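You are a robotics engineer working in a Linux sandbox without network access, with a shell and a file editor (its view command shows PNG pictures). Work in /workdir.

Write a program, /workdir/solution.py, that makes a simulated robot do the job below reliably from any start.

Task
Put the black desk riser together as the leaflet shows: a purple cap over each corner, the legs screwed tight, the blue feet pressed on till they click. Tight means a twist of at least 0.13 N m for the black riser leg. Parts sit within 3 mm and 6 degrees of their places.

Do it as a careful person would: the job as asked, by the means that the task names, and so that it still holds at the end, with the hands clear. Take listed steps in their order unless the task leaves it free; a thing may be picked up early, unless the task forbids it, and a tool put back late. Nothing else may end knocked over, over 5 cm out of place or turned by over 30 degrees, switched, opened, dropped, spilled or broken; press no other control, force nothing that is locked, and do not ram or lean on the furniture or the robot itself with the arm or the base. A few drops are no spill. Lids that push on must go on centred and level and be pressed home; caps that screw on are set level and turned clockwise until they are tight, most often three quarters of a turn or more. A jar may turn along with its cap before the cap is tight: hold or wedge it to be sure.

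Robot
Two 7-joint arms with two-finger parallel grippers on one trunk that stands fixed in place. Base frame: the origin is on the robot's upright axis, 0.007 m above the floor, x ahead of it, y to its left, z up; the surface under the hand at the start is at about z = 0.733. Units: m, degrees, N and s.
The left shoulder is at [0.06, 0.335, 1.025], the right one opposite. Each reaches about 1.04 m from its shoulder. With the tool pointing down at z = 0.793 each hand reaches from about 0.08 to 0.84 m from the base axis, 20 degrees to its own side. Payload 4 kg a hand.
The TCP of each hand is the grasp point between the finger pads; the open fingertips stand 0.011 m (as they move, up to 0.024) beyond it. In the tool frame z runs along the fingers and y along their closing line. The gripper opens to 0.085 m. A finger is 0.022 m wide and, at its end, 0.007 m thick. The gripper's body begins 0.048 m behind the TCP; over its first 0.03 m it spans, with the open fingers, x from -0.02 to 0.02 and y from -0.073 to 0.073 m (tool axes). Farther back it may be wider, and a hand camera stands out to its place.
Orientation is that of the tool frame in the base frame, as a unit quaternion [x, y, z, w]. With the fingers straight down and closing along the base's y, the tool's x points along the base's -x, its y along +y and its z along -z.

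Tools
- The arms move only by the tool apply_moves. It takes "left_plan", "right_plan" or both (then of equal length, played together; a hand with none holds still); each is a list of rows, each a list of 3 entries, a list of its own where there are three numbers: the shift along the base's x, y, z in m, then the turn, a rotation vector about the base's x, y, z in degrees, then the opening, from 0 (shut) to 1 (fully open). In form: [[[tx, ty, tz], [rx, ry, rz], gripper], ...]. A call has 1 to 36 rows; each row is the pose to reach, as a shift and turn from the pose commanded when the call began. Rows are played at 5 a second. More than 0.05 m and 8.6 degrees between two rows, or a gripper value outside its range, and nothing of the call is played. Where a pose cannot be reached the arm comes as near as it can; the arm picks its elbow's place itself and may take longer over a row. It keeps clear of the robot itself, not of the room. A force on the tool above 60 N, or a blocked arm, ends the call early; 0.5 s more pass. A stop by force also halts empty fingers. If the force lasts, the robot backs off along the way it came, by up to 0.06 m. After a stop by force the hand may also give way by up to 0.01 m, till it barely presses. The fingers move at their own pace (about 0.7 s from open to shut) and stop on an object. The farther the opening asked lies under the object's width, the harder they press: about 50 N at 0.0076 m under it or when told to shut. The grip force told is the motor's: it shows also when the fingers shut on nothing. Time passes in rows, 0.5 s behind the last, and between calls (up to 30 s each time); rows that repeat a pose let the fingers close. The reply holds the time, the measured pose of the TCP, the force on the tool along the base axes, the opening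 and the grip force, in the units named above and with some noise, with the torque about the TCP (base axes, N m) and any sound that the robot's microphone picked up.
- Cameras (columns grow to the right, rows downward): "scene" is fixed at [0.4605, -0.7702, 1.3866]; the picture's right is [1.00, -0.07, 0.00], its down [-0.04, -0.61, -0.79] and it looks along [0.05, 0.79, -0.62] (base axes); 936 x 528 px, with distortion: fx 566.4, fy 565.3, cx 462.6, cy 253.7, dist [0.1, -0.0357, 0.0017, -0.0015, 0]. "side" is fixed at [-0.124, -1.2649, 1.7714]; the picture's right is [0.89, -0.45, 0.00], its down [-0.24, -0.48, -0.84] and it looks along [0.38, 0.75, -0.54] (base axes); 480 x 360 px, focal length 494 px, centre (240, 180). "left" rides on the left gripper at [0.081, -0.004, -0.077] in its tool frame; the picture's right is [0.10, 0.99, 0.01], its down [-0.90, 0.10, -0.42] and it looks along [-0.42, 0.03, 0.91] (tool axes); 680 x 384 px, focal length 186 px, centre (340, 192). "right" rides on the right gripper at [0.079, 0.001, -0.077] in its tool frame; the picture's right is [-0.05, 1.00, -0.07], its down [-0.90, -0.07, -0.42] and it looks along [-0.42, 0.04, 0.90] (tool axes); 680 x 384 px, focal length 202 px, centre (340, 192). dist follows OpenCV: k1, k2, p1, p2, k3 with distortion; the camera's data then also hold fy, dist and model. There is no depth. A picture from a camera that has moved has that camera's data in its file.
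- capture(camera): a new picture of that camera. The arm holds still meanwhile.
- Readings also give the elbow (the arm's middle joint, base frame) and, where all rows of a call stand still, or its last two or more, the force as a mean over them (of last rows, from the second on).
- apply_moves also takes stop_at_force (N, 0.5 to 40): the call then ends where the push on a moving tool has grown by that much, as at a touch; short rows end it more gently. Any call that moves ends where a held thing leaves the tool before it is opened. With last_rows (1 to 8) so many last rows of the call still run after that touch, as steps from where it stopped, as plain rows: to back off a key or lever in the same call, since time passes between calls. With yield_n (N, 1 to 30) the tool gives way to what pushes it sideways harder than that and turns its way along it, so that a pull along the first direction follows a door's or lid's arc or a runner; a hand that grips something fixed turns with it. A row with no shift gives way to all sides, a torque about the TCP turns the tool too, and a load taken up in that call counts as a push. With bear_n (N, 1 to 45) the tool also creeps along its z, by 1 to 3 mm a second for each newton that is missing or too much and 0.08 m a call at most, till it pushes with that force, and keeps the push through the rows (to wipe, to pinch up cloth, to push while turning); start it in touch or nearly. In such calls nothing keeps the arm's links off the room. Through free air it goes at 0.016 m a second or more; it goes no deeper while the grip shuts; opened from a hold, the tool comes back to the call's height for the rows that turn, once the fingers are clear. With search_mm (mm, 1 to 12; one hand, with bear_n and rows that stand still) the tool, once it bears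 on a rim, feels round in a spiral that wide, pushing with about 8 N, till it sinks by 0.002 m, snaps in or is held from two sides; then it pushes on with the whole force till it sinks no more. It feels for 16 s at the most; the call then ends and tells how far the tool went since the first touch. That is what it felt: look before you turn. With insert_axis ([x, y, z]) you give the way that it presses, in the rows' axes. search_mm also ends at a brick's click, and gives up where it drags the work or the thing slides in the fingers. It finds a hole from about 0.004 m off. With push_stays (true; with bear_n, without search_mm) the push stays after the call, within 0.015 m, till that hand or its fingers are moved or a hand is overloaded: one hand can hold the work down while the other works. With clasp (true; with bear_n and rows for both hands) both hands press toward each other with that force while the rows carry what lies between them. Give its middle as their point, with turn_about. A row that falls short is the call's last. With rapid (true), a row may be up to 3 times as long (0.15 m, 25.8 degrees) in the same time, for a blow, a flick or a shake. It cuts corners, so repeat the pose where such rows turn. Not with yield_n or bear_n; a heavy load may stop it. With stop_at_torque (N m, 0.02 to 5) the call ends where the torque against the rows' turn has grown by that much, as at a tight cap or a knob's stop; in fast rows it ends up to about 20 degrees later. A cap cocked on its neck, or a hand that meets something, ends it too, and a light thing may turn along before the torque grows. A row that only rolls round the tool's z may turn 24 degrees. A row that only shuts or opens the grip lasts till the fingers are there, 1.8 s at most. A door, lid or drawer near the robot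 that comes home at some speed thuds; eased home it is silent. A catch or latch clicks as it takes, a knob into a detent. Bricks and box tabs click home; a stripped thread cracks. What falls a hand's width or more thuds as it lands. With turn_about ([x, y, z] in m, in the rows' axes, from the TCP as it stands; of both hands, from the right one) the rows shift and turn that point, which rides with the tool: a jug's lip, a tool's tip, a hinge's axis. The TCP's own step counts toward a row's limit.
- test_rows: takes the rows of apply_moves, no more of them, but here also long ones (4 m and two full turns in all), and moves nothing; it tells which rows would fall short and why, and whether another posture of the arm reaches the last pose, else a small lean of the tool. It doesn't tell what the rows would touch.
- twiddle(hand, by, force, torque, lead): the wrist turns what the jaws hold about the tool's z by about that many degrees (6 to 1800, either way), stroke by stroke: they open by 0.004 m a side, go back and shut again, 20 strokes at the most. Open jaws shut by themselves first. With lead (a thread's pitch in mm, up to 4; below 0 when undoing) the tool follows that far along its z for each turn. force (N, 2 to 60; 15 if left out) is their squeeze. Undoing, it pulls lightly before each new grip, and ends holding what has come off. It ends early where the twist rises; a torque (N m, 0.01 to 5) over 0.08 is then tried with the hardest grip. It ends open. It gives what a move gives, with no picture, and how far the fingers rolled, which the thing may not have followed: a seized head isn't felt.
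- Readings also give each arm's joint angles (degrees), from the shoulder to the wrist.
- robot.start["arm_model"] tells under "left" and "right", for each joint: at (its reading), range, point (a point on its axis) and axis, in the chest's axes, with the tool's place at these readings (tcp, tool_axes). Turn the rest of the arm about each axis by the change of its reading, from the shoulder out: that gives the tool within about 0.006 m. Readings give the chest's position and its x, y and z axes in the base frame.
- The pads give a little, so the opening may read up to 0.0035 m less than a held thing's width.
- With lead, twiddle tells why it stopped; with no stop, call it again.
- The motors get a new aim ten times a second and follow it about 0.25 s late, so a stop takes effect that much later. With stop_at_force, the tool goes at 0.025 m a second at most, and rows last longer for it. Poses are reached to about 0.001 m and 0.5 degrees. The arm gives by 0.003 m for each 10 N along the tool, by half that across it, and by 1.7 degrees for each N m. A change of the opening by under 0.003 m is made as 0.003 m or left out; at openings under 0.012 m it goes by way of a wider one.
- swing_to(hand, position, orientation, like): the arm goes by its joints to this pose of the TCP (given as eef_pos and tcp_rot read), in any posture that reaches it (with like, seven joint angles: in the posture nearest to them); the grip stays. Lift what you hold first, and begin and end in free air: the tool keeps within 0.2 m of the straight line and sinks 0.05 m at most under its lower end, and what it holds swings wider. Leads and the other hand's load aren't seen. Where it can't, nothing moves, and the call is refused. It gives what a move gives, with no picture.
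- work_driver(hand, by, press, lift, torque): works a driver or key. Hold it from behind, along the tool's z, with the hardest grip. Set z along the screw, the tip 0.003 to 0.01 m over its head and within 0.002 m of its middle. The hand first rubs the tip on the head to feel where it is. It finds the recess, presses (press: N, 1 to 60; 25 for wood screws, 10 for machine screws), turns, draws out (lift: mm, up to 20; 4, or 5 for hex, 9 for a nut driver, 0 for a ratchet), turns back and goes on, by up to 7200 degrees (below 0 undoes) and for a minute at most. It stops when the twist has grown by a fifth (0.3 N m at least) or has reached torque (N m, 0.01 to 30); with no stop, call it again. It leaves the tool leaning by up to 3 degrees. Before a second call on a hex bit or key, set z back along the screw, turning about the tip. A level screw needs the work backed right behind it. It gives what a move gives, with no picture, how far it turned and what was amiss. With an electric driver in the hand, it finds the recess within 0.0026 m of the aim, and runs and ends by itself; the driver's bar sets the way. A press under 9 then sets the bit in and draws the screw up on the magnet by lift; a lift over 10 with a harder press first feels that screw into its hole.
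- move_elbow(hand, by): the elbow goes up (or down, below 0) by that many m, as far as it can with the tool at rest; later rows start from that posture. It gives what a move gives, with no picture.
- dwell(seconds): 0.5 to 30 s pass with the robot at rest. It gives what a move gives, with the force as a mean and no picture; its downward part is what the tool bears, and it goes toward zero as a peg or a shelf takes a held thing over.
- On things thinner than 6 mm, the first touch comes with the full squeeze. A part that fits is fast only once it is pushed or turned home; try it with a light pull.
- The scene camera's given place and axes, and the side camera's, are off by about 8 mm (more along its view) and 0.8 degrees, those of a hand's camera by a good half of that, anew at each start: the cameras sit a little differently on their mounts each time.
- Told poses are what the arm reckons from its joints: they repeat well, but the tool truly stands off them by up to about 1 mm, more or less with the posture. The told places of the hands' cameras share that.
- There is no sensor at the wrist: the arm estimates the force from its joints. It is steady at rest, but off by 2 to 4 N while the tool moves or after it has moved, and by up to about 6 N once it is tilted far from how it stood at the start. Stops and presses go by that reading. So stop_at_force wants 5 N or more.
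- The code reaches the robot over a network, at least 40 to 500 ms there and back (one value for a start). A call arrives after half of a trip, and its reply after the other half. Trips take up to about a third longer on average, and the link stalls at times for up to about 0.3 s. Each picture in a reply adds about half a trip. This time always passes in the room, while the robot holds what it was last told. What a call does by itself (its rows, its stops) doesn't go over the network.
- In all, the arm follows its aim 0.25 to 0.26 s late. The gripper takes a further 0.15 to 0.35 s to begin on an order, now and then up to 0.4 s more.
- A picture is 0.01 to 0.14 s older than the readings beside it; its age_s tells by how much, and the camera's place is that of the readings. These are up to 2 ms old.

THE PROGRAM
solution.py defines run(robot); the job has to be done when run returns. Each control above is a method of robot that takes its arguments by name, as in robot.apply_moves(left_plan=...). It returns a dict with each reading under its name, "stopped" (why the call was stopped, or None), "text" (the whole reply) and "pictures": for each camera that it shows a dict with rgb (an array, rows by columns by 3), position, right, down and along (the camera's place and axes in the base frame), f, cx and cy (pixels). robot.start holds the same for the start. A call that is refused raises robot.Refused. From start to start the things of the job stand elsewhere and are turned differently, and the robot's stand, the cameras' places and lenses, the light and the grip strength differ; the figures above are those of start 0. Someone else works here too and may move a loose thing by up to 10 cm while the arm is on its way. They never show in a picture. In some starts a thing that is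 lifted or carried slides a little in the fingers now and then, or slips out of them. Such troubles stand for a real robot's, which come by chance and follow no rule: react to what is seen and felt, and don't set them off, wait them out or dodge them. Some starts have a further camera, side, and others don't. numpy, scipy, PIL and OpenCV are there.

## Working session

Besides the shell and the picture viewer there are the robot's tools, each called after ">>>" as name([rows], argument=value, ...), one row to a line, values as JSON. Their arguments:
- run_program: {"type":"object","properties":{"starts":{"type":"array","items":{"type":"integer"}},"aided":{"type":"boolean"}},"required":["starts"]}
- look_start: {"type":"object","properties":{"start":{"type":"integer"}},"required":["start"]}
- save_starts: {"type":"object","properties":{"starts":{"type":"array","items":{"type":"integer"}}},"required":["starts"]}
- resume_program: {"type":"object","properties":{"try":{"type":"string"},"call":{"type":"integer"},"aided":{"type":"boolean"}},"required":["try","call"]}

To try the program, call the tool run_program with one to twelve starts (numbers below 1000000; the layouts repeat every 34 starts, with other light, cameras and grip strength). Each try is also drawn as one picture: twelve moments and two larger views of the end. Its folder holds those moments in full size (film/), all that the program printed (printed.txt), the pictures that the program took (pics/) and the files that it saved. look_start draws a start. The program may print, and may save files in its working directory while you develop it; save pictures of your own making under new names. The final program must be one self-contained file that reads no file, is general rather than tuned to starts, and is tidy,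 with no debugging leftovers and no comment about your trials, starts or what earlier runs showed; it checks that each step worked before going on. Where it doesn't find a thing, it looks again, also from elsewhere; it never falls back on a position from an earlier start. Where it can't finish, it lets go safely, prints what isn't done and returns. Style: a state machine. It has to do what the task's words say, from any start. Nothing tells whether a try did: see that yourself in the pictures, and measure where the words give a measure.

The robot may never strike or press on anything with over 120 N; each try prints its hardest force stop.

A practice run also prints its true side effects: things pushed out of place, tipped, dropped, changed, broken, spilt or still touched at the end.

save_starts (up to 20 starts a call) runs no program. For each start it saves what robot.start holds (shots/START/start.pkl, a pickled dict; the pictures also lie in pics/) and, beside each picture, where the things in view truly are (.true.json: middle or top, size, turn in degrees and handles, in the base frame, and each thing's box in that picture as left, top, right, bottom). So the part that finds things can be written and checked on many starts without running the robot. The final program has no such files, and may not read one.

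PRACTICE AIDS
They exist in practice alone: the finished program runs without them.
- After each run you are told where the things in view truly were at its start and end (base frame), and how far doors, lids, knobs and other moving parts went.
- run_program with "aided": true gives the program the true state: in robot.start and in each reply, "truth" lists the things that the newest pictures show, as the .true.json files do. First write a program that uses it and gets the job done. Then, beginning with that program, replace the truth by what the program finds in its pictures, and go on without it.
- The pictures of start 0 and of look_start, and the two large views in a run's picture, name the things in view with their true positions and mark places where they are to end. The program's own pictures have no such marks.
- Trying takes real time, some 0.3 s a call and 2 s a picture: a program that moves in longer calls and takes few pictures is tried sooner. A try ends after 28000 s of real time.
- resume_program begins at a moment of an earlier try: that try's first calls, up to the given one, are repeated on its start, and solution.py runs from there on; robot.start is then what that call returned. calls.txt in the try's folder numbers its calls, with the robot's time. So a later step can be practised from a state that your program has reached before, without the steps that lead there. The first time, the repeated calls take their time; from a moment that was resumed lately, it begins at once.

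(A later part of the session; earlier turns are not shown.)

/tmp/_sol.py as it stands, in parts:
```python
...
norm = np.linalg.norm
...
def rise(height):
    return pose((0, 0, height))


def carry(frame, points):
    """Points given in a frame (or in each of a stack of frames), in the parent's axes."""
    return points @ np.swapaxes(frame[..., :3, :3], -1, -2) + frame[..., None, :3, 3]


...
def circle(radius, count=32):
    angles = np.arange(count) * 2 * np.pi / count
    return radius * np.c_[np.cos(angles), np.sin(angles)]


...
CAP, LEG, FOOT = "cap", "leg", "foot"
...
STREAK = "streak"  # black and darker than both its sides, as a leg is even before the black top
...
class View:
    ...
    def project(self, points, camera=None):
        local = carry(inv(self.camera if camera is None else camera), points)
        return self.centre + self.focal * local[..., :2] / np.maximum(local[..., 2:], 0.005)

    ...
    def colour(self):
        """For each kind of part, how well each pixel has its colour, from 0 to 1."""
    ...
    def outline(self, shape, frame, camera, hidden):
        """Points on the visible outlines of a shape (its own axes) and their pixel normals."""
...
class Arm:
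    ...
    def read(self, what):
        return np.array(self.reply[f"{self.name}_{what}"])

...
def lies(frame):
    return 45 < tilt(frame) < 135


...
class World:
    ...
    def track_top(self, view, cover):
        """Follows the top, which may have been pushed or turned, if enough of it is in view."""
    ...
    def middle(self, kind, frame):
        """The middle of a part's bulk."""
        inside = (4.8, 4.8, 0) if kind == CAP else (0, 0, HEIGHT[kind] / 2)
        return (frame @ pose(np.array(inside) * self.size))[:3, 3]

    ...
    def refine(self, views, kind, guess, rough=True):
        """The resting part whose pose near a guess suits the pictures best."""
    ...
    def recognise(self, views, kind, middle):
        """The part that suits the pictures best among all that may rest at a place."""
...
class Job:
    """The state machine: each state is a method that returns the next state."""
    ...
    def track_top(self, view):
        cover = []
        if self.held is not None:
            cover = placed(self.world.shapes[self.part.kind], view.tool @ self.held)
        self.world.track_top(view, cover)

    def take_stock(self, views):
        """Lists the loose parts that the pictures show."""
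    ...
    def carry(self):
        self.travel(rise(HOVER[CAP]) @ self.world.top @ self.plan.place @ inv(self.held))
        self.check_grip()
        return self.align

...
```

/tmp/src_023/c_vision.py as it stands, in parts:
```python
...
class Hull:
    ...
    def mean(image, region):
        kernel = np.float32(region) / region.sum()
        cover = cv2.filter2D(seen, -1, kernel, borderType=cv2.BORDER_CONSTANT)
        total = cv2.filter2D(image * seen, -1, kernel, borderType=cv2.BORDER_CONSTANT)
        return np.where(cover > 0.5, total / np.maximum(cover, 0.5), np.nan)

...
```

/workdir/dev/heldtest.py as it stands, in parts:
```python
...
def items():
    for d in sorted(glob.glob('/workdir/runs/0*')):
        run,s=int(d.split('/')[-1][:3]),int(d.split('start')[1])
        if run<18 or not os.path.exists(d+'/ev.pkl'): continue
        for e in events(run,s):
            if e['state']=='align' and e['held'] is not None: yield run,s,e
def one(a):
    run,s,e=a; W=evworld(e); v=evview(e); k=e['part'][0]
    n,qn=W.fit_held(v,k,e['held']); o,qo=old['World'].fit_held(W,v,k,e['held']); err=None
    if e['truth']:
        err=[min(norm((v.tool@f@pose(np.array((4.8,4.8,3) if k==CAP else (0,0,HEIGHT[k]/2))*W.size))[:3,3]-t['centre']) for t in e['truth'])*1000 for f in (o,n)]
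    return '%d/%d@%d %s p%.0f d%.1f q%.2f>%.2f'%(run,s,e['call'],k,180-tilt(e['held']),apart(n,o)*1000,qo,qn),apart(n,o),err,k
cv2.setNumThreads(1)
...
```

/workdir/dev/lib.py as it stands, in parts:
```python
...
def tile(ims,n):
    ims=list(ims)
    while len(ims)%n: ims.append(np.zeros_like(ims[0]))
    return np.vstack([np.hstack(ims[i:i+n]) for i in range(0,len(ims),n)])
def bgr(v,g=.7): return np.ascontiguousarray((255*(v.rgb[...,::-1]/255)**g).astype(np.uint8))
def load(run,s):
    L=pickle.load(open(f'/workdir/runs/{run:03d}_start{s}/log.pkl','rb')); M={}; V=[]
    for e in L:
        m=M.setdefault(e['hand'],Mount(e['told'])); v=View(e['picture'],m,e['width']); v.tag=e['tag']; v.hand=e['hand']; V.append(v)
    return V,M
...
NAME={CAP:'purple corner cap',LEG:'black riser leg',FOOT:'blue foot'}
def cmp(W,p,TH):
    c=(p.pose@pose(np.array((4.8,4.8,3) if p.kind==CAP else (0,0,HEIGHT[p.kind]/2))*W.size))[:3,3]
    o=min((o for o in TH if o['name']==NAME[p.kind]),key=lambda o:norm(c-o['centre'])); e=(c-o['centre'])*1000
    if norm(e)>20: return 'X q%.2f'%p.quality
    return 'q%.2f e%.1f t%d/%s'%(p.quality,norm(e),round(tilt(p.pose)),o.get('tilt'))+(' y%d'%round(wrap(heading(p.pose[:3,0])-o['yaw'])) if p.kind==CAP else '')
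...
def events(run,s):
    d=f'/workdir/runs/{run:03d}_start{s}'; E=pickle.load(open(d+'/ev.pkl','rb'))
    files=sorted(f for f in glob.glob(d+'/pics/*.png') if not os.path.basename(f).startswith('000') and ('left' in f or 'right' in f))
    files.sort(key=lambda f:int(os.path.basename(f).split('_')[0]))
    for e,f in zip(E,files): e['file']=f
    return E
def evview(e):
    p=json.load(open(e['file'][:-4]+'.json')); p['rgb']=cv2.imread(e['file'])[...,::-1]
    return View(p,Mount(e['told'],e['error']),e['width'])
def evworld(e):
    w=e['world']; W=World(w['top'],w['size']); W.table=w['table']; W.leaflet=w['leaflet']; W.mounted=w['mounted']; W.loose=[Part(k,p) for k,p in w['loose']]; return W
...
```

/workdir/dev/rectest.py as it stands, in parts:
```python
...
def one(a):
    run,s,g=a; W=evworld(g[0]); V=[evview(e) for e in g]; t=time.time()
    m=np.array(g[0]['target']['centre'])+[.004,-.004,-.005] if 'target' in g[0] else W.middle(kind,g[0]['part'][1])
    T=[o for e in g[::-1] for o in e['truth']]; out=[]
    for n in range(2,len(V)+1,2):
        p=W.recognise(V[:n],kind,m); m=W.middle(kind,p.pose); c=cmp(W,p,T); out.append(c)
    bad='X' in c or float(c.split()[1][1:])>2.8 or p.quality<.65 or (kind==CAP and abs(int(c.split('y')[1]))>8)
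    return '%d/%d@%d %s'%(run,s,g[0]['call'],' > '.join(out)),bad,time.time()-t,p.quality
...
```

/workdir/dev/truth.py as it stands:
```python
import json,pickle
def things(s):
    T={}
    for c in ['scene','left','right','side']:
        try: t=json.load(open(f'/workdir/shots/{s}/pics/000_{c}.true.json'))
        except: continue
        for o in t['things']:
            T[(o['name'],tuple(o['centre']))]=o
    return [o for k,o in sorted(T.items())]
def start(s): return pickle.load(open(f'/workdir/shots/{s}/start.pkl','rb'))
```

>>> run_program(starts=[31,28,32,3,9,19,12,15], aided=true)

```text
start 31: the program ran to its end; ended at 1699 s after 1047 calls; force stops 0; side effects: none; picture: runs/024_start31/film.png
truly, at the start (base frame, m): black riser top middle [0.547, 0.128, 0.743], turned -78.0 degrees; purple corner cap middle [0.301, 0.495, 0.746], turned -98.0 degrees; purple corner cap middle [0.339, 0.415, 0.755], turned -134.0 degrees; purple corner cap middle [0.552, 0.448, 0.754], turned 145.0 degrees; purple corner cap middle [0.624, 0.376, 0.75], turned -1.0 degrees; black riser leg middle [0.681, -0.143, 0.798], turned 57.0 degrees; blue foot middle [0.612, 0.542, 0.745], turned 116.0 degrees; black riser leg middle [0.721, -0.224, 0.798], turned 36.0 degrees; blue foot middle [0.688, 0.214, 0.744], turned 150.0 degrees; black riser leg middle [0.593, -0.155, 0.798], turned 130.0 degrees; blue foot middle [0.743, -0.252, 0.753], turned -3.0 degrees; black riser leg middle [0.634, -0.278, 0.798], turned -137.0 degrees; blue foot middle [0.455, -0.092, 0.744], turned -82.0 degrees; corner cap board middle [0.47, 0.403, 0.746], turned -78.0 degrees; leg board middle [0.615, -0.22, 0.741], turned -69.0 degrees
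truly, at the end (base frame, m): black riser top middle [0.546, 0.127, 0.743], turned -77.0 degrees; purple corner cap middle [0.593, 0.267, 0.747], turned 13.0 degrees; purple corner cap middle [0.499, -0.011, 0.747], turned -168.0 degrees; purple corner cap middle [0.445, 0.233, 0.747], turned 103.0 degrees; purple corner cap middle [0.648, 0.021, 0.747], turned -77.0 degrees; black riser leg middle [0.45, 0.23, 0.804], turned 114.0 degrees; blue foot middle [0.45, 0.23, 0.854], turned -86.0 degrees; black riser leg middle [0.589, 0.261, 0.804], turned -121.0 degrees; blue foot middle [0.642, 0.025, 0.854], turned -17.0 degrees; black riser leg middle [0.503, -0.006, 0.804], turned -28.0 degrees; blue foot middle [0.503, -0.006, 0.854], turned 11.0 degrees; black riser leg middle [0.642, 0.025, 0.804], turned 7.0 degrees; blue foot middle [0.589, 0.261, 0.854], turned 93.0 degrees; corner cap board middle [0.47, 0.403, 0.746], turned -78.0 degrees
carry: the left arm was stopped in row 6 (left hand): the held thing left the tool; the commanded pose is now the measured one
The cap slipped out of the fingers.
carry: the left arm was stopped in row 10 (left hand): the held thing left the tool; the commanded pose is now the measured one
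The leg slipped out of the fingers.
pick_up: the fingers miss the foot
carry: the right arm was stopped in row 7 (right hand): the held thing left the tool; the commanded pose is now the measured one
The foot slipped out of the fingers.
The riser is assembled.

start 28: the program ran to its end; ended at 2031 s after 1153 calls; force stops 0; side effects: none; picture: runs/024_start28/film.png
truly, at the start (base frame, m): black riser top middle [0.635, 0.075, 0.753], turned -82.0 degrees; purple corner cap middle [0.564, 0.361, 0.765], turned -162.0 degrees; purple corner cap middle [0.79, 0.393, 0.76], turned -18.0 degrees; purple corner cap middle [0.614, 0.483, 0.759], turned -85.0 degrees; purple corner cap middle [0.711, 0.495, 0.76], turned 83.0 degrees; black riser leg middle [0.721, -0.16, 0.811], turned 162.0 degrees; blue foot middle [0.769, 0.307, 0.763], turned -113.0 degrees; black riser leg middle [0.721, -0.267, 0.811], turned 178.0 degrees; blue foot middle [0.703, 0.343, 0.763], turned -114.0 degrees; black riser leg middle [0.641, -0.177, 0.811], turned -71.0 degrees; blue foot middle [0.805, -0.24, 0.754], turned -93.0 degrees; black riser leg middle [0.638, -0.268, 0.811], turned 62.0 degrees; blue foot middle [0.813, -0.135, 0.755], turned 101.0 degrees; corner cap board middle [0.633, 0.373, 0.755], turned -78.0 degrees
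truly, at the end (base frame, m): black riser top middle [0.632, 0.073, 0.753], turned -81.0 degrees; purple corner cap middle [0.692, 0.216, 0.757], turned 9.0 degrees; purple corner cap middle [0.732, -0.046, 0.757], turned -79.0 degrees; purple corner cap middle [0.533, 0.191, 0.757], turned 99.0 degrees; purple corner cap middle [0.573, -0.07, 0.757], turned -171.0 degrees; black riser leg middle [0.539, 0.188, 0.817], turned 16.0 degrees; blue foot middle [0.726, -0.041, 0.87], turned -124.0 degrees; black riser leg middle [0.688, 0.21, 0.817], turned 26.0 degrees; blue foot middle [0.688, 0.21, 0.87], turned -99.0 degrees; black riser leg middle [0.577, -0.064, 0.817], turned -169.0 degrees; blue foot middle [0.577, -0.064, 0.87], turned -88.0 degrees; black riser leg middle [0.726, -0.041, 0.817], turned -38.0 degrees; blue foot middle [0.539, 0.188, 0.87], turned -18.0 degrees
carry: the left arm was stopped in row 4 (left hand): the held thing left the tool; the commanded pose is now the measured one
The cap slipped out of the fingers.
carry: the right arm was stopped in row 4 (right hand): the held thing left the tool; the commanded pose is now the measured one
The leg slipped out of the fingers.
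The riser is assembled.

start 32: the program ran to its end; ended at 1908 s after 975 calls; force stops 0; side effects: none; picture: runs/024_start32/film.png
truly, at the start (base frame, m): black riser top middle [0.617, -0.147, 0.745], turned -94.0 degrees; purple corner cap middle [0.722, 0.045, 0.752], turned 154.0 degrees; purple corner cap middle [0.502, 0.174, 0.751], turned 73.0 degrees; purple corner cap middle [0.668, 0.175, 0.757], turned 106.0 degrees; purple corner cap middle [0.577, 0.273, 0.747], turned -62.0 degrees; black riser leg middle [0.663, -0.388, 0.799], turned 144.0 degrees; blue foot middle [0.607, 0.042, 0.754], turned 9.0 degrees; black riser leg middle [0.646, -0.524, 0.799], turned 122.0 degrees; blue foot middle [0.734, 0.27, 0.745], turned -134.0 degrees; black riser leg middle [0.566, -0.391, 0.799], turned -30.0 degrees; blue foot middle [0.742, -0.373, 0.746], turned -92.0 degrees; black riser leg middle [0.584, -0.501, 0.799], turned 116.0 degrees; blue foot middle [0.429, -0.295, 0.745], turned -62.0 degrees; leg board middle [0.582, -0.455, 0.743], turned -92.0 degrees; corner cap board middle [0.66, 0.124, 0.747], turned -94.0 degrees
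truly, at the end (base frame, m): black riser top middle [0.615, -0.15, 0.745], turned -95.0 degrees; purple corner cap middle [0.679, -0.281, 0.748], turned -95.0 degrees; purple corner cap middle [0.55, -0.019, 0.748], turned 85.0 degrees; purple corner cap middle [0.528, -0.267, 0.748], turned 175.0 degrees; purple corner cap middle [0.702, -0.032, 0.748], turned -5.0 degrees; black riser leg middle [0.697, -0.036, 0.805], turned 31.0 degrees; blue foot middle [0.675, -0.276, 0.855], turned 106.0 degrees; black riser leg middle [0.533, -0.263, 0.805], turned -13.0 degrees; blue foot middle [0.555, -0.023, 0.855], turned -155.0 degrees; black riser leg middle [0.675, -0.276, 0.805], turned 107.0 degrees; blue foot middle [0.533, -0.263, 0.855], turned 120.0 degrees; black riser leg middle [0.555, -0.023, 0.805], turned -33.0 degrees; blue foot middle [0.697, -0.036, 0.855], turned 10.0 degrees
A leg is not where it was.
The riser is assembled.

start 3: the program ran to its end; ended at 2550 s after 1272 calls; force stops 0; side effects: none; picture: runs/024_start3/film.png
truly, at the start (base frame, m): black riser top middle [0.52, -0.062, 0.759], turned -102.0 degrees; purple corner cap middle [0.408, 0.36, 0.766], turned 28.0 degrees; purple corner cap middle [0.721, 0.351, 0.766], turned 56.0 degrees; purple corner cap middle [0.398, 0.238, 0.766], turned 178.0 degrees; purple corner cap middle [0.618, 0.233, 0.77], turned -54.0 degrees; black riser leg middle [0.505, -0.298, 0.814], turned -91.0 degrees; blue foot middle [0.791, 0.208, 0.759], turned 146.0 degrees; black riser leg middle [0.524, -0.381, 0.814], turned 95.0 degrees; blue foot middle [0.391, 0.106, 0.759], turned -8.0 degrees; black riser leg middle [0.424, -0.323, 0.814], turned -125.0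 degrees; blue foot middle [0.551, -0.359, 0.768], turned -41.0 degrees; black riser leg middle [0.446, -0.386, 0.814], turned 0.0 degrees; blue foot middle [0.555, -0.459, 0.768], turned 109.0 degrees; leg board middle [0.455, -0.356, 0.757], turned -90.0 degrees; corner cap board middle [0.547, 0.294, 0.762], turned -98.0 degrees; riser leaflet middle [0.772, -0.125, 0.88], turned -99.0 degrees
truly, at the end (base frame, m): black riser top middle [0.526, -0.061, 0.759], turned -104.0 degrees; purple corner cap middle [0.633, 0.044, 0.762], turned -14.0 degrees; purple corner cap middle [0.57, -0.203, 0.762], turned -104.0 degrees; purple corner cap middle [0.419, -0.166, 0.762], turned 164.0 degrees; purple corner cap middle [0.483, 0.082, 0.762], turned 76.0 degrees; black riser leg middle [0.426, -0.162, 0.82], turned 38.0 degrees; blue foot middle [0.426, -0.162, 0.871], turned 147.0 degrees; black riser leg middle [0.627, 0.04, 0.82], turned 68.0 degrees; blue foot middle [0.566, -0.198, 0.871], turned 23.0 degrees; black riser leg middle [0.566, -0.198, 0.82], turned -101.0 degrees; blue foot middle [0.486, 0.076, 0.871], turned 154.0 degrees; black riser leg middle [0.486, 0.076, 0.82], turned -142.0 degrees; blue foot middle [0.627, 0.04, 0.871], turned -134.0 degrees; leg board middle [0.445, -0.355, 0.757], turned -89.0 degrees
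A leg is not where it was.
A leg is not where it was.
A leg is not where it was.
A leg is not where it was.
A leg is not where it was.
A leg is not where it was.
approach: something is in the way beside the leg
approach: something is in the way beside the leg
approach: something is in the way beside the leg
approach: something is in the way beside the leg
A leg is not where it was.
A leg is not where it was.
The riser is assembled.

start 9: the program ran to its end; ended at 1775 s after 926 calls; force stops 0; side effects: none; picture: runs/024_start9/film.png
truly, at the start (base frame, m): black riser top middle [0.583, -0.034, 0.749], turned -117.0 degrees; purple corner cap middle [0.546, 0.309, 0.762], turned -75.0 degrees; purple corner cap middle [0.431, 0.066, 0.751], turned -27.0 degrees; purple corner cap middle [0.655, 0.373, 0.755], turned -104.0 degrees; purple corner cap middle [0.633, 0.201, 0.762], turned -135.0 degrees; black riser leg middle [0.564, -0.313, 0.802], turned -65.0 degrees; blue foot middle [0.755, 0.279, 0.758], turned -80.0 degrees; black riser leg middle [0.541, -0.389, 0.802], turned -32.0 degrees; blue foot middle [0.807, 0.141, 0.749], turned 51.0 degrees; black riser leg middle [0.503, -0.267, 0.802], turned -6.0 degrees; blue foot middle [0.336, -0.343, 0.749], turned 86.0 degrees; black riser leg middle [0.457, -0.372, 0.802], turned -71.0 degrees; blue foot middle [0.653, -0.411, 0.749], turned 155.0 degrees; leg board middle [0.496, -0.33, 0.747], turned -96.0 degrees; corner cap board middle [0.622, 0.257, 0.752], turned -95.0 degrees; riser leaflet middle [0.828, -0.122, 0.871], turned -104.0 degrees
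truly, at the end (base frame, m): black riser top middle [0.583, -0.031, 0.749], turned -116.0 degrees; purple corner cap middle [0.571, 0.111, 0.752], turned 64.0 degrees; purple corner cap middle [0.703, 0.045, 0.752], turned -26.0 degrees; purple corner cap middle [0.595, -0.173, 0.752], turned -117.0 degrees; purple corner cap middle [0.463, -0.108, 0.752], turned 153.0 degrees; black riser leg middle [0.573, 0.104, 0.807], turned 24.0 degrees; blue foot middle [0.697, 0.043, 0.856], turned -137.0 degrees; black riser leg middle [0.697, 0.043, 0.807], turned 141.0 degrees; blue foot middle [0.469, -0.106, 0.856], turned 70.0 degrees; black riser leg middle [0.593, -0.167, 0.807], turned 67.0 degrees; blue foot middle [0.573, 0.104, 0.856], turned -112.0 degrees; black riser leg middle [0.469, -0.106, 0.807], turned -87.0 degrees; blue foot middle [0.593, -0.167, 0.856], turned -141.0 degrees; leg board middle [0.496, -0.33, 0.747], turned -96.0 degrees
carry: the right arm was stopped in row 7 (right hand): the held thing left the tool; the commanded pose is now the measured one
The leg slipped out of the fingers.
The riser is assembled.

start 19: the program ran to its end; ended at 1516 s after 916 calls; force stops 0; side effects: none; picture: runs/024_start19/film.png
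truly, at the start (base frame, m): black riser top middle [0.647, 0.234, 0.753], turned -54.0 degrees; purple corner cap middle [0.46, 0.473, 0.764], turned -47.0 degrees; purple corner cap middle [0.754, 0.531, 0.755], turned -44.0 degrees; purple corner cap middle [0.602, 0.587, 0.764], turned -75.0 degrees; purple corner cap middle [0.692, 0.647, 0.755], turned -47.0 degrees; black riser leg middle [0.768, 0.022, 0.804], turned 45.0 degrees; blue foot middle [0.537, 0.662, 0.754], turned 115.0 degrees; black riser leg middle [0.775, -0.081, 0.804], turned 3.0 degrees; blue foot middle [0.428, 0.585, 0.762], turned -73.0 degrees; black riser leg middle [0.683, -0.011, 0.804], turned 88.0 degrees; blue foot middle [0.511, 0.032, 0.754], turned 176.0 degrees; black riser leg middle [0.703, -0.118, 0.804], turned -82.0 degrees; blue foot middle [0.516, -0.02, 0.754], turned -79.0 degrees; corner cap board middle [0.566, 0.522, 0.756], turned -76.0 degrees
truly, at the end (base frame, m): black riser top middle [0.652, 0.234, 0.753], turned -56.0 degrees; purple corner cap middle [0.645, 0.373, 0.756], turned 34.0 degrees; purple corner cap middle [0.526, 0.293, 0.756], turned 124.0 degrees; purple corner cap middle [0.778, 0.177, 0.756], turned -55.0 degrees; purple corner cap middle [0.659, 0.095, 0.756], turned -147.0 degrees; black riser leg middle [0.644, 0.366, 0.81], turned -125.0 degrees; blue foot middle [0.532, 0.291, 0.857], turned 59.0 degrees; black riser leg middle [0.532, 0.291, 0.81], turned 37.0 degrees; blue foot middle [0.771, 0.177, 0.857], turned 103.0 degrees; black riser leg middle [0.771, 0.177, 0.81], turned 110.0 degrees; blue foot middle [0.66, 0.102, 0.857], turned -120.0 degrees; black riser leg middle [0.66, 0.102, 0.81], turned -61.0 degrees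; blue foot middle [0.644, 0.366, 0.857], turned 22.0 degrees
approach: something is in the way beside the foot
The riser is assembled.

start 12: the program ran to its end; ended at 2212 s after 1063 calls; force stops 0; side effects: none; picture: runs/024_start12/film.png
truly, at the start (base frame, m): black riser top middle [0.699, 0.154, 0.741], turned -78.0 degrees; purple corner cap middle [0.469, 0.505, 0.747], turned -73.0 degrees; purple corner cap middle [0.449, 0.378, 0.753], turned -13.0 degrees; purple corner cap middle [0.567, 0.483, 0.754], turned 92.0 degrees; purple corner cap middle [0.659, 0.345, 0.753], turned -165.0 degrees; black riser leg middle [0.805, -0.137, 0.794], turned 155.0 degrees; blue foot middle [0.734, 0.529, 0.742], turned 35.0 degrees; black riser leg middle [0.849, -0.225, 0.794], turned 2.0 degrees; blue foot middle [0.779, 0.421, 0.742], turned 57.0 degrees; black riser leg middle [0.747, -0.117, 0.794], turned 61.0 degrees; blue foot middle [0.583, -0.293, 0.742], turned 143.0 degrees; black riser leg middle [0.757, -0.207, 0.794], turned -107.0 degrees; blue foot middle [0.698, -0.277, 0.75], turned 179.0 degrees; corner cap board middle [0.572, 0.402, 0.745], turned -79.0 degrees
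truly, at the end (base frame, m): black riser top middle [0.691, 0.156, 0.741], turned -78.0 degrees; purple corner cap middle [0.644, 0.021, 0.744], turned -168.0 degrees; purple corner cap middle [0.594, 0.261, 0.744], turned 101.0 degrees; purple corner cap middle [0.739, 0.292, 0.744], turned 12.0 degrees; purple corner cap middle [0.789, 0.051, 0.744], turned -78.0 degrees; black riser leg middle [0.736, 0.286, 0.8], turned 32.0 degrees; blue foot middle [0.783, 0.054, 0.849], turned -105.0 degrees; black riser leg middle [0.599, 0.258, 0.8], turned -151.0 degrees; blue foot middle [0.647, 0.026, 0.849], turned 154.0 degrees; black riser leg middle [0.647, 0.026, 0.8], turned -89.0 degrees; blue foot middle [0.736, 0.286, 0.849], turned -144.0 degrees; black riser leg middle [0.783, 0.054, 0.8], turned 117.0 degrees; blue foot middle [0.599, 0.258, 0.849], turned -80.0 degrees
approach: something is in the way beside the leg
A foot is not where it was.
The riser is assembled.

start 15: the program ran to its end; ended at 1559 s after 828 calls; force stops 0; side effects: none; picture: runs/024_start15/film.png
truly, at the start (base frame, m): black riser top middle [0.583, -0.149, 0.743], turned -94.0 degrees; purple corner cap middle [0.527, 0.27, 0.745], turned 37.0 degrees; purple corner cap middle [0.52, 0.094, 0.756], turned 4.0 degrees; purple corner cap middle [0.652, 0.045, 0.754], turned 35.0 degrees; purple corner cap middle [0.416, 0.083, 0.745], turned -45.0 degrees; black riser leg middle [0.537, -0.41, 0.798], turned 58.0 degrees; blue foot middle [0.44, 0.162, 0.743], turned 158.0 degrees; black riser leg middle [0.52, -0.522, 0.798], turned -174.0 degrees; blue foot middle [0.758, 0.009, 0.743], turned 153.0 degrees; black riser leg middle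 [0.476, -0.396, 0.798], turned 35.0 degrees; blue foot middle [0.358, -0.216, 0.743], turned 124.0 degrees; black riser leg middle [0.472, -0.489, 0.798], turned -25.0 degrees; blue foot middle [0.663, -0.442, 0.743], turned 168.0 degrees; leg board middle [0.474, -0.447, 0.741], turned -104.0 degrees; corner cap board middle [0.6, 0.132, 0.746], turned -96.0 degrees
truly, at the end (base frame, m): black riser top middle [0.579, -0.145, 0.743], turned -93.0 degrees; purple corner cap middle [0.662, -0.022, 0.746], turned -3.0 degrees; purple corner cap middle [0.648, -0.276, 0.746], turned -93.0 degrees; purple corner cap middle [0.496, -0.267, 0.746], turned 177.0 degrees; purple corner cap middle [0.509, -0.015, 0.746], turned 87.0 degrees; black riser leg middle [0.644, -0.271, 0.804], turned -8.0 degrees; blue foot middle [0.514, -0.019, 0.854], turned 155.0 degrees; black riser leg middle [0.5, -0.263, 0.804], turned -156.0 degrees; blue foot middle [0.5, -0.263, 0.854], turned 137.0 degrees; black riser leg middle [0.657, -0.027, 0.804], turned 119.0 degrees; blue foot middle [0.644, -0.271, 0.854], turned 42.0 degrees; black riser leg middle [0.514, -0.019, 0.804], turned -156.0 degrees; blue foot middle [0.657, -0.027, 0.854], turned 120.0 degrees; leg board middle [0.474, -0.447, 0.741], turned -104.0 degrees
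The riser is assembled.
```

```bash
cd /workdir; rm -rf /tmp/src_024; cp -r src /tmp/src_024; awk '/DEV lay \(.leg/{p=1} p&&/^reach_leg/{exit} p' runs/024_start3/dev.txt | grep -v -E "elbow|stock foot|^choose|^search|^recover|top moved|^lose|^carry|^align" | sed 's/ pick \[.*//' | cut -c1-130
```

```text
   DEV lay ('leg', 2) 1
approach leg call 391 t 734 real 1161
    refine 1 q0.92 [0.  0.4 0.2] err [ 0.8  0.3 -0.2] tilt 0/0
    refine 3 q0.93 [0.1 0.2 0. ] err [ 0.9  0.  -0.4] tilt 0/0
pick_up leg call 399 t 750 real 1172
    width 18.8 of 18.9 80.7 [ 49.2  41.2   8.  113.1  61.6  64.8  29.7]
    held q0.68 [-0.6 -0.4 -0.3] [ 0.1 -0.2 -0.1] err [-0.   0.7  0.1] tilt 90/90
set_down leg call 408 t 768 real 1192
inspect leg call 412 t 774 real 1201
    recognise q0.34 [537.7 -37.6 763.6] tilt 84 err [-5.9 -1.8  0.9] tilt 84/90
    stock leg [ 524.4 -380.4  756.1] q0.94 tilt 0
    stock leg [200.9 -21.7 758.2] q0.48 tilt 89
inspect leg call 441 t 822 real 1253
    recognise q0.22 [224.3 -67.  758.8] tilt 88 err [-298.3 -180.8  -59.1] tilt 88/0
    stock leg [ 524.4 -380.5  755.8] q0.95 tilt 0
    stock leg [549.7 -21.3 766.3] q0.64 tilt 88
inspect leg call 468 t 882 real 1315
    recognise q0.85 [ 524.5 -380.5  756.1] tilt 0 err [ 0.5  0.5 -0.1] tilt 0/0
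shove leg call 473 t 902 real 1329
   DEV shove right lean 0 way 90 by 10
    shoved to [ 524.5 -370.1  756.1]
inspect leg call 481 t 924 real 1354
    recognise q0.00 [ 529.9 -372.3  756.3] tilt 0 err [-100.1  -28.3   57.1] tilt 0/90
    stock leg [ 621.3 -400.7  757. ] q0.85 tilt 90
    stock leg [ 685.5 -218.6  741.1] q0.45 tilt 0
inspect leg call 505 t 964 real 1397
    recognise q0.47 [ 679.3 -218.1  742.1] tilt 0 err [114.3 -22.1 -20.1] tilt 0/0
    stock leg [ 621.6 -400.3  756.9] q0.86 tilt 89
    stock leg [715.2 -84.2 717.5] q0.47 tilt 0
inspect leg call 532 t 1025 real 1449
    recognise q0.32 [720.1 -52.6 785.1] tilt 78 err [107.6 -53.3  28. ] tilt 78/90
    stock leg [ 621.2 -400.2  758.2] q0.84 tilt 90
    stock leg [311.9  -2.2 753.5] q0.44 tilt 0
inspect leg call 557 t 1083 real 1501
    recognise q0.37 [310.6  -1.6 753.2] tilt 0 err [-168.4  -77.6   -9.1] tilt 0/0
inspect leg call 561 t 1102 real 1514
    recognise q0.86 [ 621.6 -400.6  758. ] tilt 91 err [ 0.2  0.5 -0.3] tilt 91/90
    recognise q0.79 [ 621.5 -400.9  757.5] tilt 90 err [0.4 0.1 0.7] tilt 90/90
shove leg call 570 t 1118 real 1529
   SHOVE right lean 20 way 158 by 40
    shoved to [ 584.5 -385.6  757.5]
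inspect leg call 577 t 1143 real 1558
    recognise q0.88 [ 596.7 -391.6  757.8] tilt 91 err [-0.   0.2 -0.4] tilt 91/90
    recognise q0.85 [ 596.6 -391.9  757.4] tilt 90 err [ 0.1 -0.1  0.5] tilt 90/90
    plan 18.7 right corner None pitch 80
approach leg call 587 t 1161 real 1576
    refine 1 q0.84 [-0.3  0.4  0.9] err [-0.4  0.2  0.1] tilt 91/90
    refine 5 q0.81 [-0.   0.   0.1] err [ 0.1 -0.1  0.6] tilt 90/90
   TROUBLE Trouble('something is in the way beside the leg')
inspect leg call 601 t 1187 real 1599
    recognise q0.86 [ 596.5 -391.1  756.8] tilt 91 err [-0.3  0.7 -1.1] tilt 91/90
    recognise q0.86 [ 596.6 -391.2  757.3] tilt 90 err [0.1 0.6 0.4] tilt 90/90
    plan 28.4 right corner None pitch 100
approach leg call 610 t 1202 real 1615
    refine 1 q0.82 [-0.9 -1.5  0.6] err [-0.7 -0.9  0.6] tilt 90/90
    refine 5 q0.79 [-0.  -0.8  0.2] err [ 0.1 -0.2  0.4] tilt 90/90
   TROUBLE Trouble('something is in the way beside the leg')
inspect leg call 623 t 1226 real 1634
    recognise q0.90 [ 596.5 -391.2  756.8] tilt 91 err [-0.2  0.6 -1.1] tilt 91/90
    recognise q0.86 [ 596.6 -391.7  757.2] tilt 90 err [0.1 0.  0.4] tilt 90/90
    plan 34.8 right corner None pitch 100
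approach leg call 631 t 1239 real 1647
    refine 1 q0.79 [0.7 0.4 1.2] err [-0.1  0.4 -1. ] tilt 92/90
    refine 5 q0.85 [0.  0.1 0. ] err [0.1 0.1 0.4] tilt 90/90
pick_up leg call 638 t 1255 real 1661
    width 18.5 of 18.9 80.6 [-17.1  54.3 -19.7  64.5   7.   76.   90.5]
    held q0.68 [0.1 1.  0. ] [-0.1  0.  -0. ] err [-0.4  0.1  0.6] tilt 90/90
set_down leg call 646 t 1269 real 1679
inspect leg call 650 t 1276 real 1691
    recognise q0.80 [ 515.7 -114.8  767.4] tilt 88 err [0.  0.5 0.8] tilt 88/90
    recognise q0.70 [ 515.6 -114.7  767.8] tilt 89 err [0.1 0.6 0.2] tilt 89/90
    plan 6.8 left corner 1 pitch 50
approach leg call 659 t 1290 real 1705
    refine 1 q0.79 [-0.3 -0.4  0.7] err [-0.5  0.3  0.1] tilt 89/90
    refine 5 q0.70 [0.2 0.1 0.8] err [0.  0.8 0.4] tilt 89/90
   TROUBLE Trouble('something is in the way beside the leg')
inspect leg call 675 t 1324 real 1737
    recognise q0.71 [ 516.6 -113.4  770.7] tilt 90 err [0.8 2.1 1.5] tilt 90/90
    recognise q0.72 [ 515.7 -114.8  768.4] tilt 89 err [0.2 0.6 0.6] tilt 89/90
    plan 15.7 left corner 1 pitch 40
approach leg call 683 t 1337 real 1750
    refine 1 q0.76 [ 0.1  0.6 -1.1] err [1.2 0.8 2.9] tilt 86/90
    refine 5 q0.72 [ 0.   0.  -0.2] err [0.3 0.6 0.5] tilt 89/90
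   TROUBLE Trouble('something is in the way beside the leg')
inspect leg call 696 t 1362 real 1769
    recognise q0.73 [ 516.5 -113.8  770.1] tilt 89 err [0.6 1.7 1.9] tilt 89/90
    recognise q0.75 [ 516.2 -115.1  769.1] tilt 90 err [0.1 0.4 0.1] tilt 90/90
    plan 25.3 left corner 1 pitch 50
approach leg call 704 t 1376 real 1784
    refine 1 q0.73 [-0.8 -0.  -0.5] err [-0.4  0.3  0.1] tilt 90/90
    refine 5 q0.73 [-0.1 -0.  -0.4] err [0.  0.4 0.1] tilt 90/90
pick_up leg call 712 t 1392 real 1798
    width 18.8 of 18.9 81.0 [ 28.4  47.5  19.2  92.4 -69.1  59.1 -43.7]
    held q0.77 [-4.3 -1.1 -4.3] [ 0.3 -2.8  0.4] err [-2.6 -4.7 -0.1] tilt 3/2
insert leg call 722 t 1411 real 1825
      ! apply_moves ['the left tool went since the first touch: [-0.0041, -0.0035, -0.0094]', 'stopped in row 1 (left hand): it sa
    felt gap 13.6 -> 3.9 off [-4.5 -2.8] dt 11
    gap 3.9 off [-4.5 -2.8] F [-1.4  3.3  3.4]
release leg call 724 t 1424 real 1859
verify leg call 727 t 1428 real 1870
    refine 1 q0.75 [-0.5  0.7  1. ] err [ 0.9  1.9 -3.7] tilt 0/0
    seat err [ 1.4  1.1 -4.6] tilt 0/0
```

```bash
cd /workdir && cat > /tmp/blk.py <<'E'
exec(open('/workdir/dev/lib.py').read())
np.set_printoptions(precision=1)
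for d in sorted(glob.glob('/workdir/runs/02[2-9]*')):
    T=pickle.load(open(d+'/trace.pkl','rb'))
    for a,r,n in zip(T,T[1:],T[2:]):
        k=r['args']
        if r['state']=='approach' and k.get('stop_at_force')==7:
            h='left' if 'left_plan' in k else 'right'; want=np.array(k[h+'_plan'][-1][0]); got=np.array(r[h+'_eef_pos'])-a[h+'_eef_pos']
            R=Rotation.from_quat(r[h+'_tcp_rot']).as_matrix()
            if r['stopped'] or n['state']!='pick_up' or norm(got-want)>.002: print(d[-14:],r['call'],h,n['state'],'stop' if r['stopped'] else '-',(got-want)*1000,'lean %.0f roll %.2f'%(np.degrees(np.arccos(-R[2,2])),R[2,1]),'F',np.array(r[h+'_ft_force'])-a[h+'_ft_force'],'z %.0f'%(r[h+'_eef_pos'][2]*1000),np.round(r[h+'_joint angles']))
E
python3 /tmp/blk.py; for s in 31 19 12 32; do echo "== $s"; grep -B9 -E "TROUBLE.*(miss|in the way)|^lose_part" runs/024_start$s/dev.txt | grep -v -E "elbow|stock foot|^choose|^search|^recover|top moved|^carry|^align" | cut -c1-150; done; grep -A12 "END GRIP" runs/024*/dev.txt | grep -E "width|TROUBLE|held q" | sed 's/runs.024_start//;s/.dev.txt-//' | cut -c1-110
```

```text
ns/022_start20 173 left recover stop [-0.1 -0.3 10.8] lean 9 roll 0.04 F [ 0.7  1.4 -0.2] z 785 [ 14.  45.  18.  95. -31.  48. -42.]
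ns/022_start20 217 left pick_up - [0.7 1.1 2.1] lean 16 roll 0.27 F [-0.1  1.   4.2] z 777 [-1. 52. -5. 80. -6. 60. 44.]
ns/024_start12 510 left recover - [0.7 1.1 2.7] lean 35 roll 0.32 F [-1.9  1.9  4. ] z 772 [-13.  58.  -5.  78. -42.  49.  82.]
ns/024_start19 796 left recover stop [0.2 0.  5. ] lean 50 roll -0.00 F [-0.6  1.1  1.5] z 766 [  1.  66. -11.  75. -38.  68. 136.]
uns/024_start3 595 right recover stop [-0.3  0.1  5. ] lean 10 roll 0.02 F [ 0.5 -1.5  2.3] z 781 [ 19.  50.  18.  84.  -6.  50. -92.]
uns/024_start3 617 right recover - [-0.5  0.2  4.4] lean 17 roll -0.24 F [0.4 1.5 6.3] z 786 [ -5.  42.   9. 103. -40.  30. -42.]
uns/024_start3 669 left recover stop [-0.9 -1.1 12. ] lean 40 roll -0.00 F [-3.4 -1.5  4.1] z 801 [ 19.  53.   5.  86. -57.  55. -54.]
uns/024_start3 690 left recover stop [ 2.6 -1.3 10.9] lean 51 roll 0.27 F [-1.6  0.2 -0.1] z 803 [  9.  64.  -7.  70. -47.  69. 109.]
uns/024_start3 1088 left pick_up stop [ 0.2 -0.1  2.8] lean 50 roll 0.00 F [-1.4 -1.8  1.9] z 770 [  57.   61.   -6.   86.   38.   79. -160.]
ns/024_start31 732 right pick_up stop [0.4 0.5 2.6] lean 50 roll -0.00 F [ 0.9 -0.3  2.3] z 755 [ 12.  71.   4.  62. -32.  92. 154.]
uns/024_start9 664 right pick_up - [ 0.8 -0.3  2.3] lean 50 roll -0.01 F [0.8 2.2 2.8] z 770 [ 30.  78. -15.  42. -33.  20.  60.]
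uns/024_start9 753 right pick_up stop [ 0.2 -0.3  1.8] lean 30 roll 0.00 F [0.9 1.  1.6] z 763 [ -6.  47.  -6. 108.   6.  56.  -4.]
== 31
    hollow 0.07
   DEV lay ('foot', 4) 0
approach foot call 717 t 1172 real 1794
    refine 1 q0.87 [-0.3 -0.4 -0.5] err [-0.5 -0.1 -1.9] tilt 0/0
    refine 3 q0.88 [-0.1 -0.3  0.5] err [-0.3 -0.  -1. ] tilt 0/0
pick_up foot call 732 t 1198 real 1813
   TROUBLE Trouble('the fingers miss the foot')
== 19
    recognise q0.94 [511.3  31.2 740.4] tilt 0 err [ 0.3 -0.8 -2.4] tilt 0/0
    hollow 0.07
   DEV lay ('foot', 3) 0
approach foot call 785 t 1315 real 2257
    refine 1 q0.85 [-0.2  0.2  0.7] err [ 0.1 -0.7 -1.7] tilt 0/0
    refine 3 q0.91 [-0.1 -0.  -0. ] err [ 0.2 -0.8 -2.4] tilt 0/0
   TROUBLE Trouble('something is in the way beside the foot')
== 12
    shoved to [714.  195.5 750.9]
inspect leg call 494 t 1030 real 1606
    recognise q0.52 [734.2 189.  746.7] tilt 77 err [-2.5 -2.1  8.5] tilt 77/90
    recognise q0.79 [734.4 187.3 750.7] tilt 91 err [-0.4  0.3 -0.8] tilt 91/90
    plan 7.2 left corner 1 pitch 60 pick [ 504.4  -59.9   26.7 -102.6] place [675.9  59.3  83.  -59.6]
approach leg call 503 t 1044 real 1621
    refine 1 q0.81 [-0.1 -0.1 -1.1] err [-0.3  0.3 -3.8] tilt 92/90
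    refine 5 q0.81 [ 0.1 -0.  -0.2] err [-0.3  0.3 -0.9] tilt 90/90
   TROUBLE Trouble('something is in the way beside the leg')
--
inspect foot call 944 t 1963 real 3251
    recognise q0.97 [ 582.7 -292.4  728.3] tilt 0 err [-0.3  0.6 -2.1] tilt 0/0
    hollow 0.06
    plan 0.6 left corner 1 pitch 20 pick [707.    2.4  54.3   6.8] place [594.1   8.7  42.2  22.9]
approach foot call 951 t 1979 real 3261
    refine 1 q0.00 [ 0.1 -0.1 -0. ] err [-16.2 -65.6  -2.1] tilt 0/0
inspect foot call 957 t 1998 real 3278
    recognise q0.00 [ 580.9 -292.1  729.1] tilt 0 err [-18.1 -65.1  -1.3] tilt 0/0
lose_part foot call 965 t 2016 real 3290
== 32
    recognise q0.78 [ 613.6 -148.3  752.5] tilt 90 err [-0.7 -1.6 -2.7] tilt 90/90
    recognise q0.78 [617.9 -34.3 752.8] tilt 89 err [-0.1 -1.  -1.6] tilt 89/90
shove leg call 419 t 768 real 1100
   DEV shove right lean 0 way 45 by 62
    shoved to [661.7   9.5 752.8]
inspect leg call 428 t 797 real 1140
    recognise q0.28 [691.9 -28.5 754.6] tilt 91 err [-4.5 13.6 -1.9] tilt 91/90
lose_part leg call 434 t 807 real 1149
28    width 24.8 of 26.3 29.7 [  40.8   46.4   19.7   84.8  -31.2   40.3 -135.4]
28    held q0.85 [ 0.6 -0.   0.4] [ 0.  0. -0.] err [ 0.6 -2.   0.4] tilt 90/91
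3    width 24.4 of 25.3 80.9 [29.  46.9 -6.7 77.8  7.3 55.7  4.6]
3    held q0.86 [-0.2  0.  -0.3] [-0. -0.  0.] err [0.5 0.4 1.1] tilt 90/89
9    width 22.6 of 24.1 83.1 [24.  63.9 -5.2 44.1 10.2 86.5 18.4]
9    held q0.78 [0.2 0.  0.1] [-0.  0.  0.] err [-0.4  0.4  0.8] tilt 90/90
```

```bash
cd /workdir && cat > /tmp/h4.py <<'E'
exec(open('/workdir/dev/lib.py').read())
ims=[]
for s,c in ((3,412),(32,428),(12,494)):
    g=[e for e in events(24,s) if e['call']>c][:2]; W=evworld(g[0]); V=[evview(e) for e in g]; T=[o for e in g for o in e['truth']]
    f=g[0]['part'][1]; p=W.recognise(V,LEG,W.middle(LEG,f)); print(s,cmp(W,p,T),[cmp(W,W.refine(V,LEG,f,r),T) for r in (0,1)])
    for v in V:
        im=bgr(v,.5); pts,_=v.outline(W.shapes[LEG],p.pose,v.camera,v.blind)
        for a in v.project(carry(p.pose,pts))[::2]: cv2.circle(im,tuple(a.round().astype(int).tolist()),0,(0,255,0),-1)
        x,y=np.int32(v.project(W.middle(LEG,f)[None])[0]); x=np.clip(x,110,570); y=np.clip(y,110,274)
        ims+=[im[y-110:y+110,x-110:x+110],cv2.cvtColor(np.uint8(255*v.colour[STREAK]),cv2.COLOR_GRAY2BGR)[y-110:y+110,x-110:x+110]]
cv2.imwrite('/tmp/a.png',cv2.resize(tile(ims,4),None,fx=1.4,fy=1.4))
E
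python3 /tmp/h4.py; python3 dev/rectest.py leg 24 | grep -i bad
```

```text
3 q0.34 e6.2 t84/90 ['q0.73 e1.1 t90/90', 'q0.39 e2.2 t91/90']
32 q0.28 e14.5 t91/90 ['X q0.25', 'X q0.28']
12 q0.52 e9.1 t77/90 ['X q0.22', 'X q0.22']
24/3@416 q0.34 e6.2 t84/90 BAD
24/3@443 X q0.22 BAD
24/3@828 q0.36 e10.7 t93/90 BAD
22 bad 3 time 1.94 q pct [0.3388 0.7298 0.7962]
```

View /tmp/a.png

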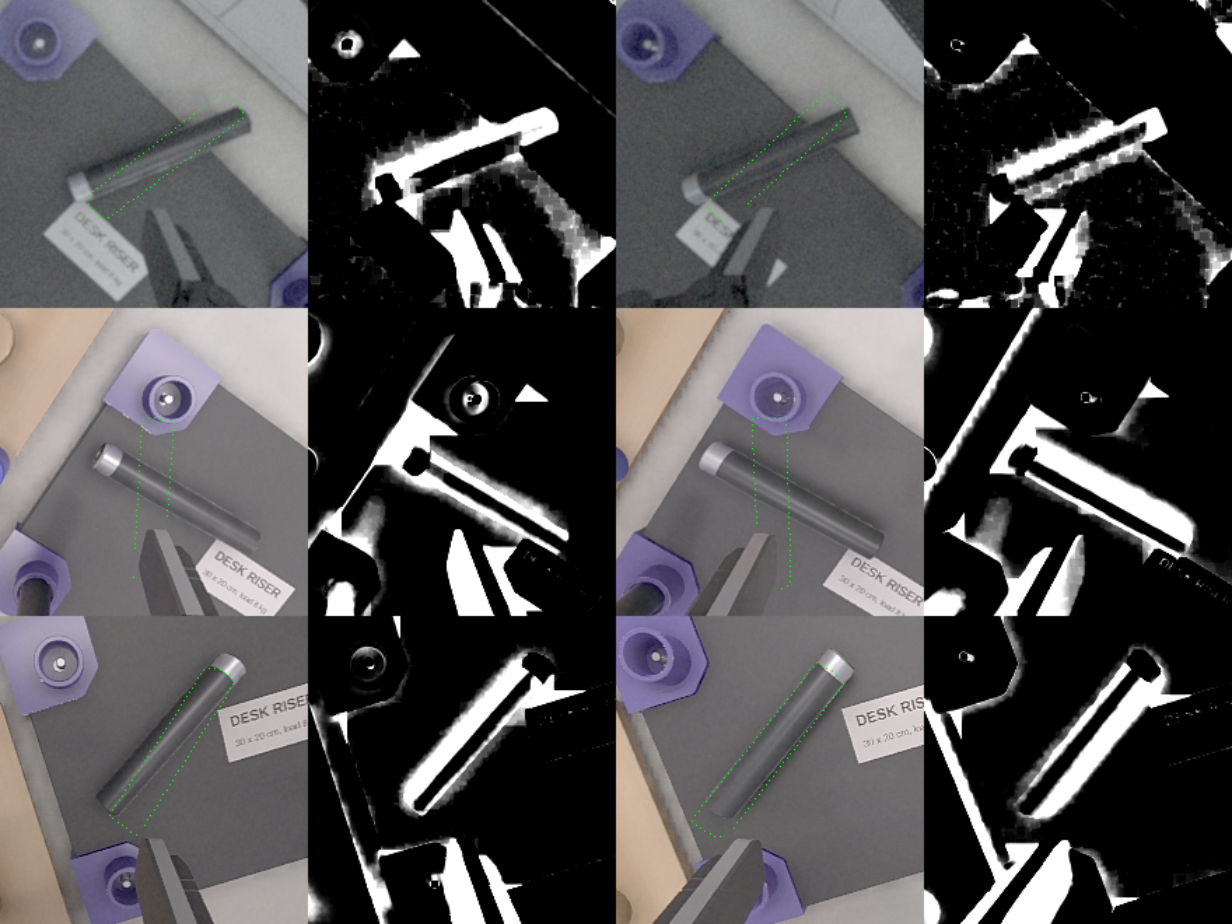

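```bash
cd /workdir && sed -i "s/    bad='X' in c or/    bad=min(float(o.split('q')[1][:4]) for o in out)<.6 or 'X' in c or/" dev/rectest.py; for k in 5 9 13; do sed -i "s/MORPH_OPEN, np.ones(([0-9]*, [0-9]*))/MORPH_OPEN, np.ones(($k, $k))/" src/c_vision.py; echo k=$k; python3 dev/rectest.py leg 20 | grep -i bad; done
```

```text
k=5
20/18@290 q0.44 e7.8 t94/90 BAD
24/3@416 q0.34 e6.2 t84/90 BAD
24/3@443 X q0.22 BAD
24/3@828 q0.36 e10.7 t93/90 BAD
55 bad 4 time 1.52 q pct [0.4161 0.7762 0.8157]
k=9
20/18@290 q0.44 e7.7 t94/90 BAD
24/3@443 X q0.21 BAD
24/3@828 q0.50 e14.6 t91/90 BAD
55 bad 3 time 1.59 q pct [0.6192 0.7742 0.8151]
k=13
24/3@443 X q0.21 BAD
55 bad 1 time 1.49 q pct [0.6945 0.7739 0.8182]
```

```bash
cd /workdir && cat > dev/legtest.py <<'E'
# lying legs: close recognition from offset guesses + search-level
exec(open('/workdir/dev/lib.py').read())
from multiprocessing import Pool
def lying(T): 
    out=[]
    for o in T:
        if o['name']==NAME[LEG] and 60<(o.get('tilt') or 0)<120 and all(norm(np.subtract(o['centre'],p['centre']))>.01 for p in out): out.append(o)
    return out
def groups():
    for d in sorted(glob.glob('/workdir/runs/0*')):
        run,s=int(d.split('/')[-1][:3]),int(d.split('start')[1])
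        if run<18 or not os.path.exists(d+'/ev.pkl'): continue
        E=events(run,s); seen=[]
        for k,g in itertools.groupby(E,key=lambda e:(e['state'],id(e.get('target')),e['part'] and e['part'][1].tobytes())):
            g=list(g)
            if not g[0]['truth']: continue
            Ls=lying([o for e in g for o in e['truth']])
            if not Ls: continue
            if k[0]=='search' and len(g)>=8:
                for i in range(0,min(len(g),24)-7,8): yield 'search',run,s,g[i:i+8],Ls
            elif k[0]=='close' and g[0]['target']['name']==NAME[LEG]: yield 'close',run,s,g,[g[0]['target']]
            elif k[0]=='inspect' and g[0]['part'][0]==LEG and lies(g[0]['part'][1]):
                o=min(Ls,key=lambda o:norm(o['centre']-(g[0]['part'][1]@rise(.057))[:3,3]))
                if norm(o['centre']-(g[0]['part'][1]@rise(.057))[:3,3])<.04 and all(norm(np.subtract(o['centre'],c))>.005 for c in seen): seen.append(o['centre']); yield 'close',run,s,g[:2],[o]
def one(a):
    mode,run,s,g,Ls=a; W=evworld(g[-1]); V=[evview(e) for e in g]; t=time.time(); rng=np.random.default_rng(s); out=[]
    def ok(p,o,q): return norm(W.middle(LEG,p.pose)-o['centre'])<(.0035 if mode=='close' else .02) and p.quality>q and lies(p.pose)
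    if mode=='close':
        for n in range(3):
            p=W.recognise(V,LEG,np.array(Ls[0]['centre'])+np.r_[(.004+.007*n)*circle(1,36)[rng.integers(36)],rng.uniform(-.004,.004)]); out.append((ok(p,Ls[0],.55),cmp(W,p,Ls)))
    else:
        J=Job.__new__(Job); J.world=W
        if run==20: W.track_top(V[3],[]); W.track_top(V[7],[])
        f=W.find_parts; W.find_parts=lambda v,k,h: f(v,k,h) if k==LEG else []
        J.take_stock(V)
        for o in Ls: out.append((any(ok(p,o,.4) for p in W.loose),'%s'%np.int32(np.array(o['centre'])*1000)+'|'.join(cmp(W,p,Ls) for p in W.loose)))
    return mode,'%d/%d@%d'%(run,s,g[0]['call']),out,time.time()-t
cv2.setNumThreads(1)
with Pool(2) as P: R=P.map(one,[g for g in groups() if g[0] in sys.argv[1:]],1)
for m in sys.argv[1:]:
    Q=[r for r in R if r[0]==m]
    for r in Q:
        if not all(o[0] for o in r[2]): print(' ',r[1],[o[1] if not o[0] else '' for o in r[2]])
    print(m,sum(o[0] for r in Q for o in r[2]),'of',sum(len(r[2]) for r in Q),'time %.1f'%np.mean([r[3] for r in Q]))
E
for k in 5 13; do sed -i "s/MORPH_OPEN, np.ones(([0-9]*, [0-9]*))/MORPH_OPEN, np.ones(($k, $k))/" src/c_vision.py; echo k=$k; python3 dev/legtest.py close search > /tmp/k$k.txt; grep -v "^  .*\['\?q\|^  .*\[''.*'q" /tmp/k$k.txt | grep -E "^[cs]|\[[0-9 ]" | cut -c1-150; done
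```

```text
k=5
close 133 of 150 time 2.0
  24/3@421 ['[598 -54 769]X q0.94|X q0.48']
  24/3@488 ['[598 -54 769]q0.85 e0.6 t90/90|X q0.45', '']
  24/3@516 ['[598 -54 769]q0.86 e1.2 t89/90|X q0.47', '']
  24/3@540 ['[598 -54 769]q0.84 e1.2 t90/90|X q0.44', '']
  24/3@833 ['[593 -64 769]X q0.50']
search 42 of 47 time 11.4
k=13
close 144 of 150 time 2.0
  20/15@283 ['', '', '[ 610 -273  752]q0.93 e1.2 t96/96|q0.87 e0.5 t96/96|X q0.87|X q0.41']
search 46 of 47 time 11.4
```

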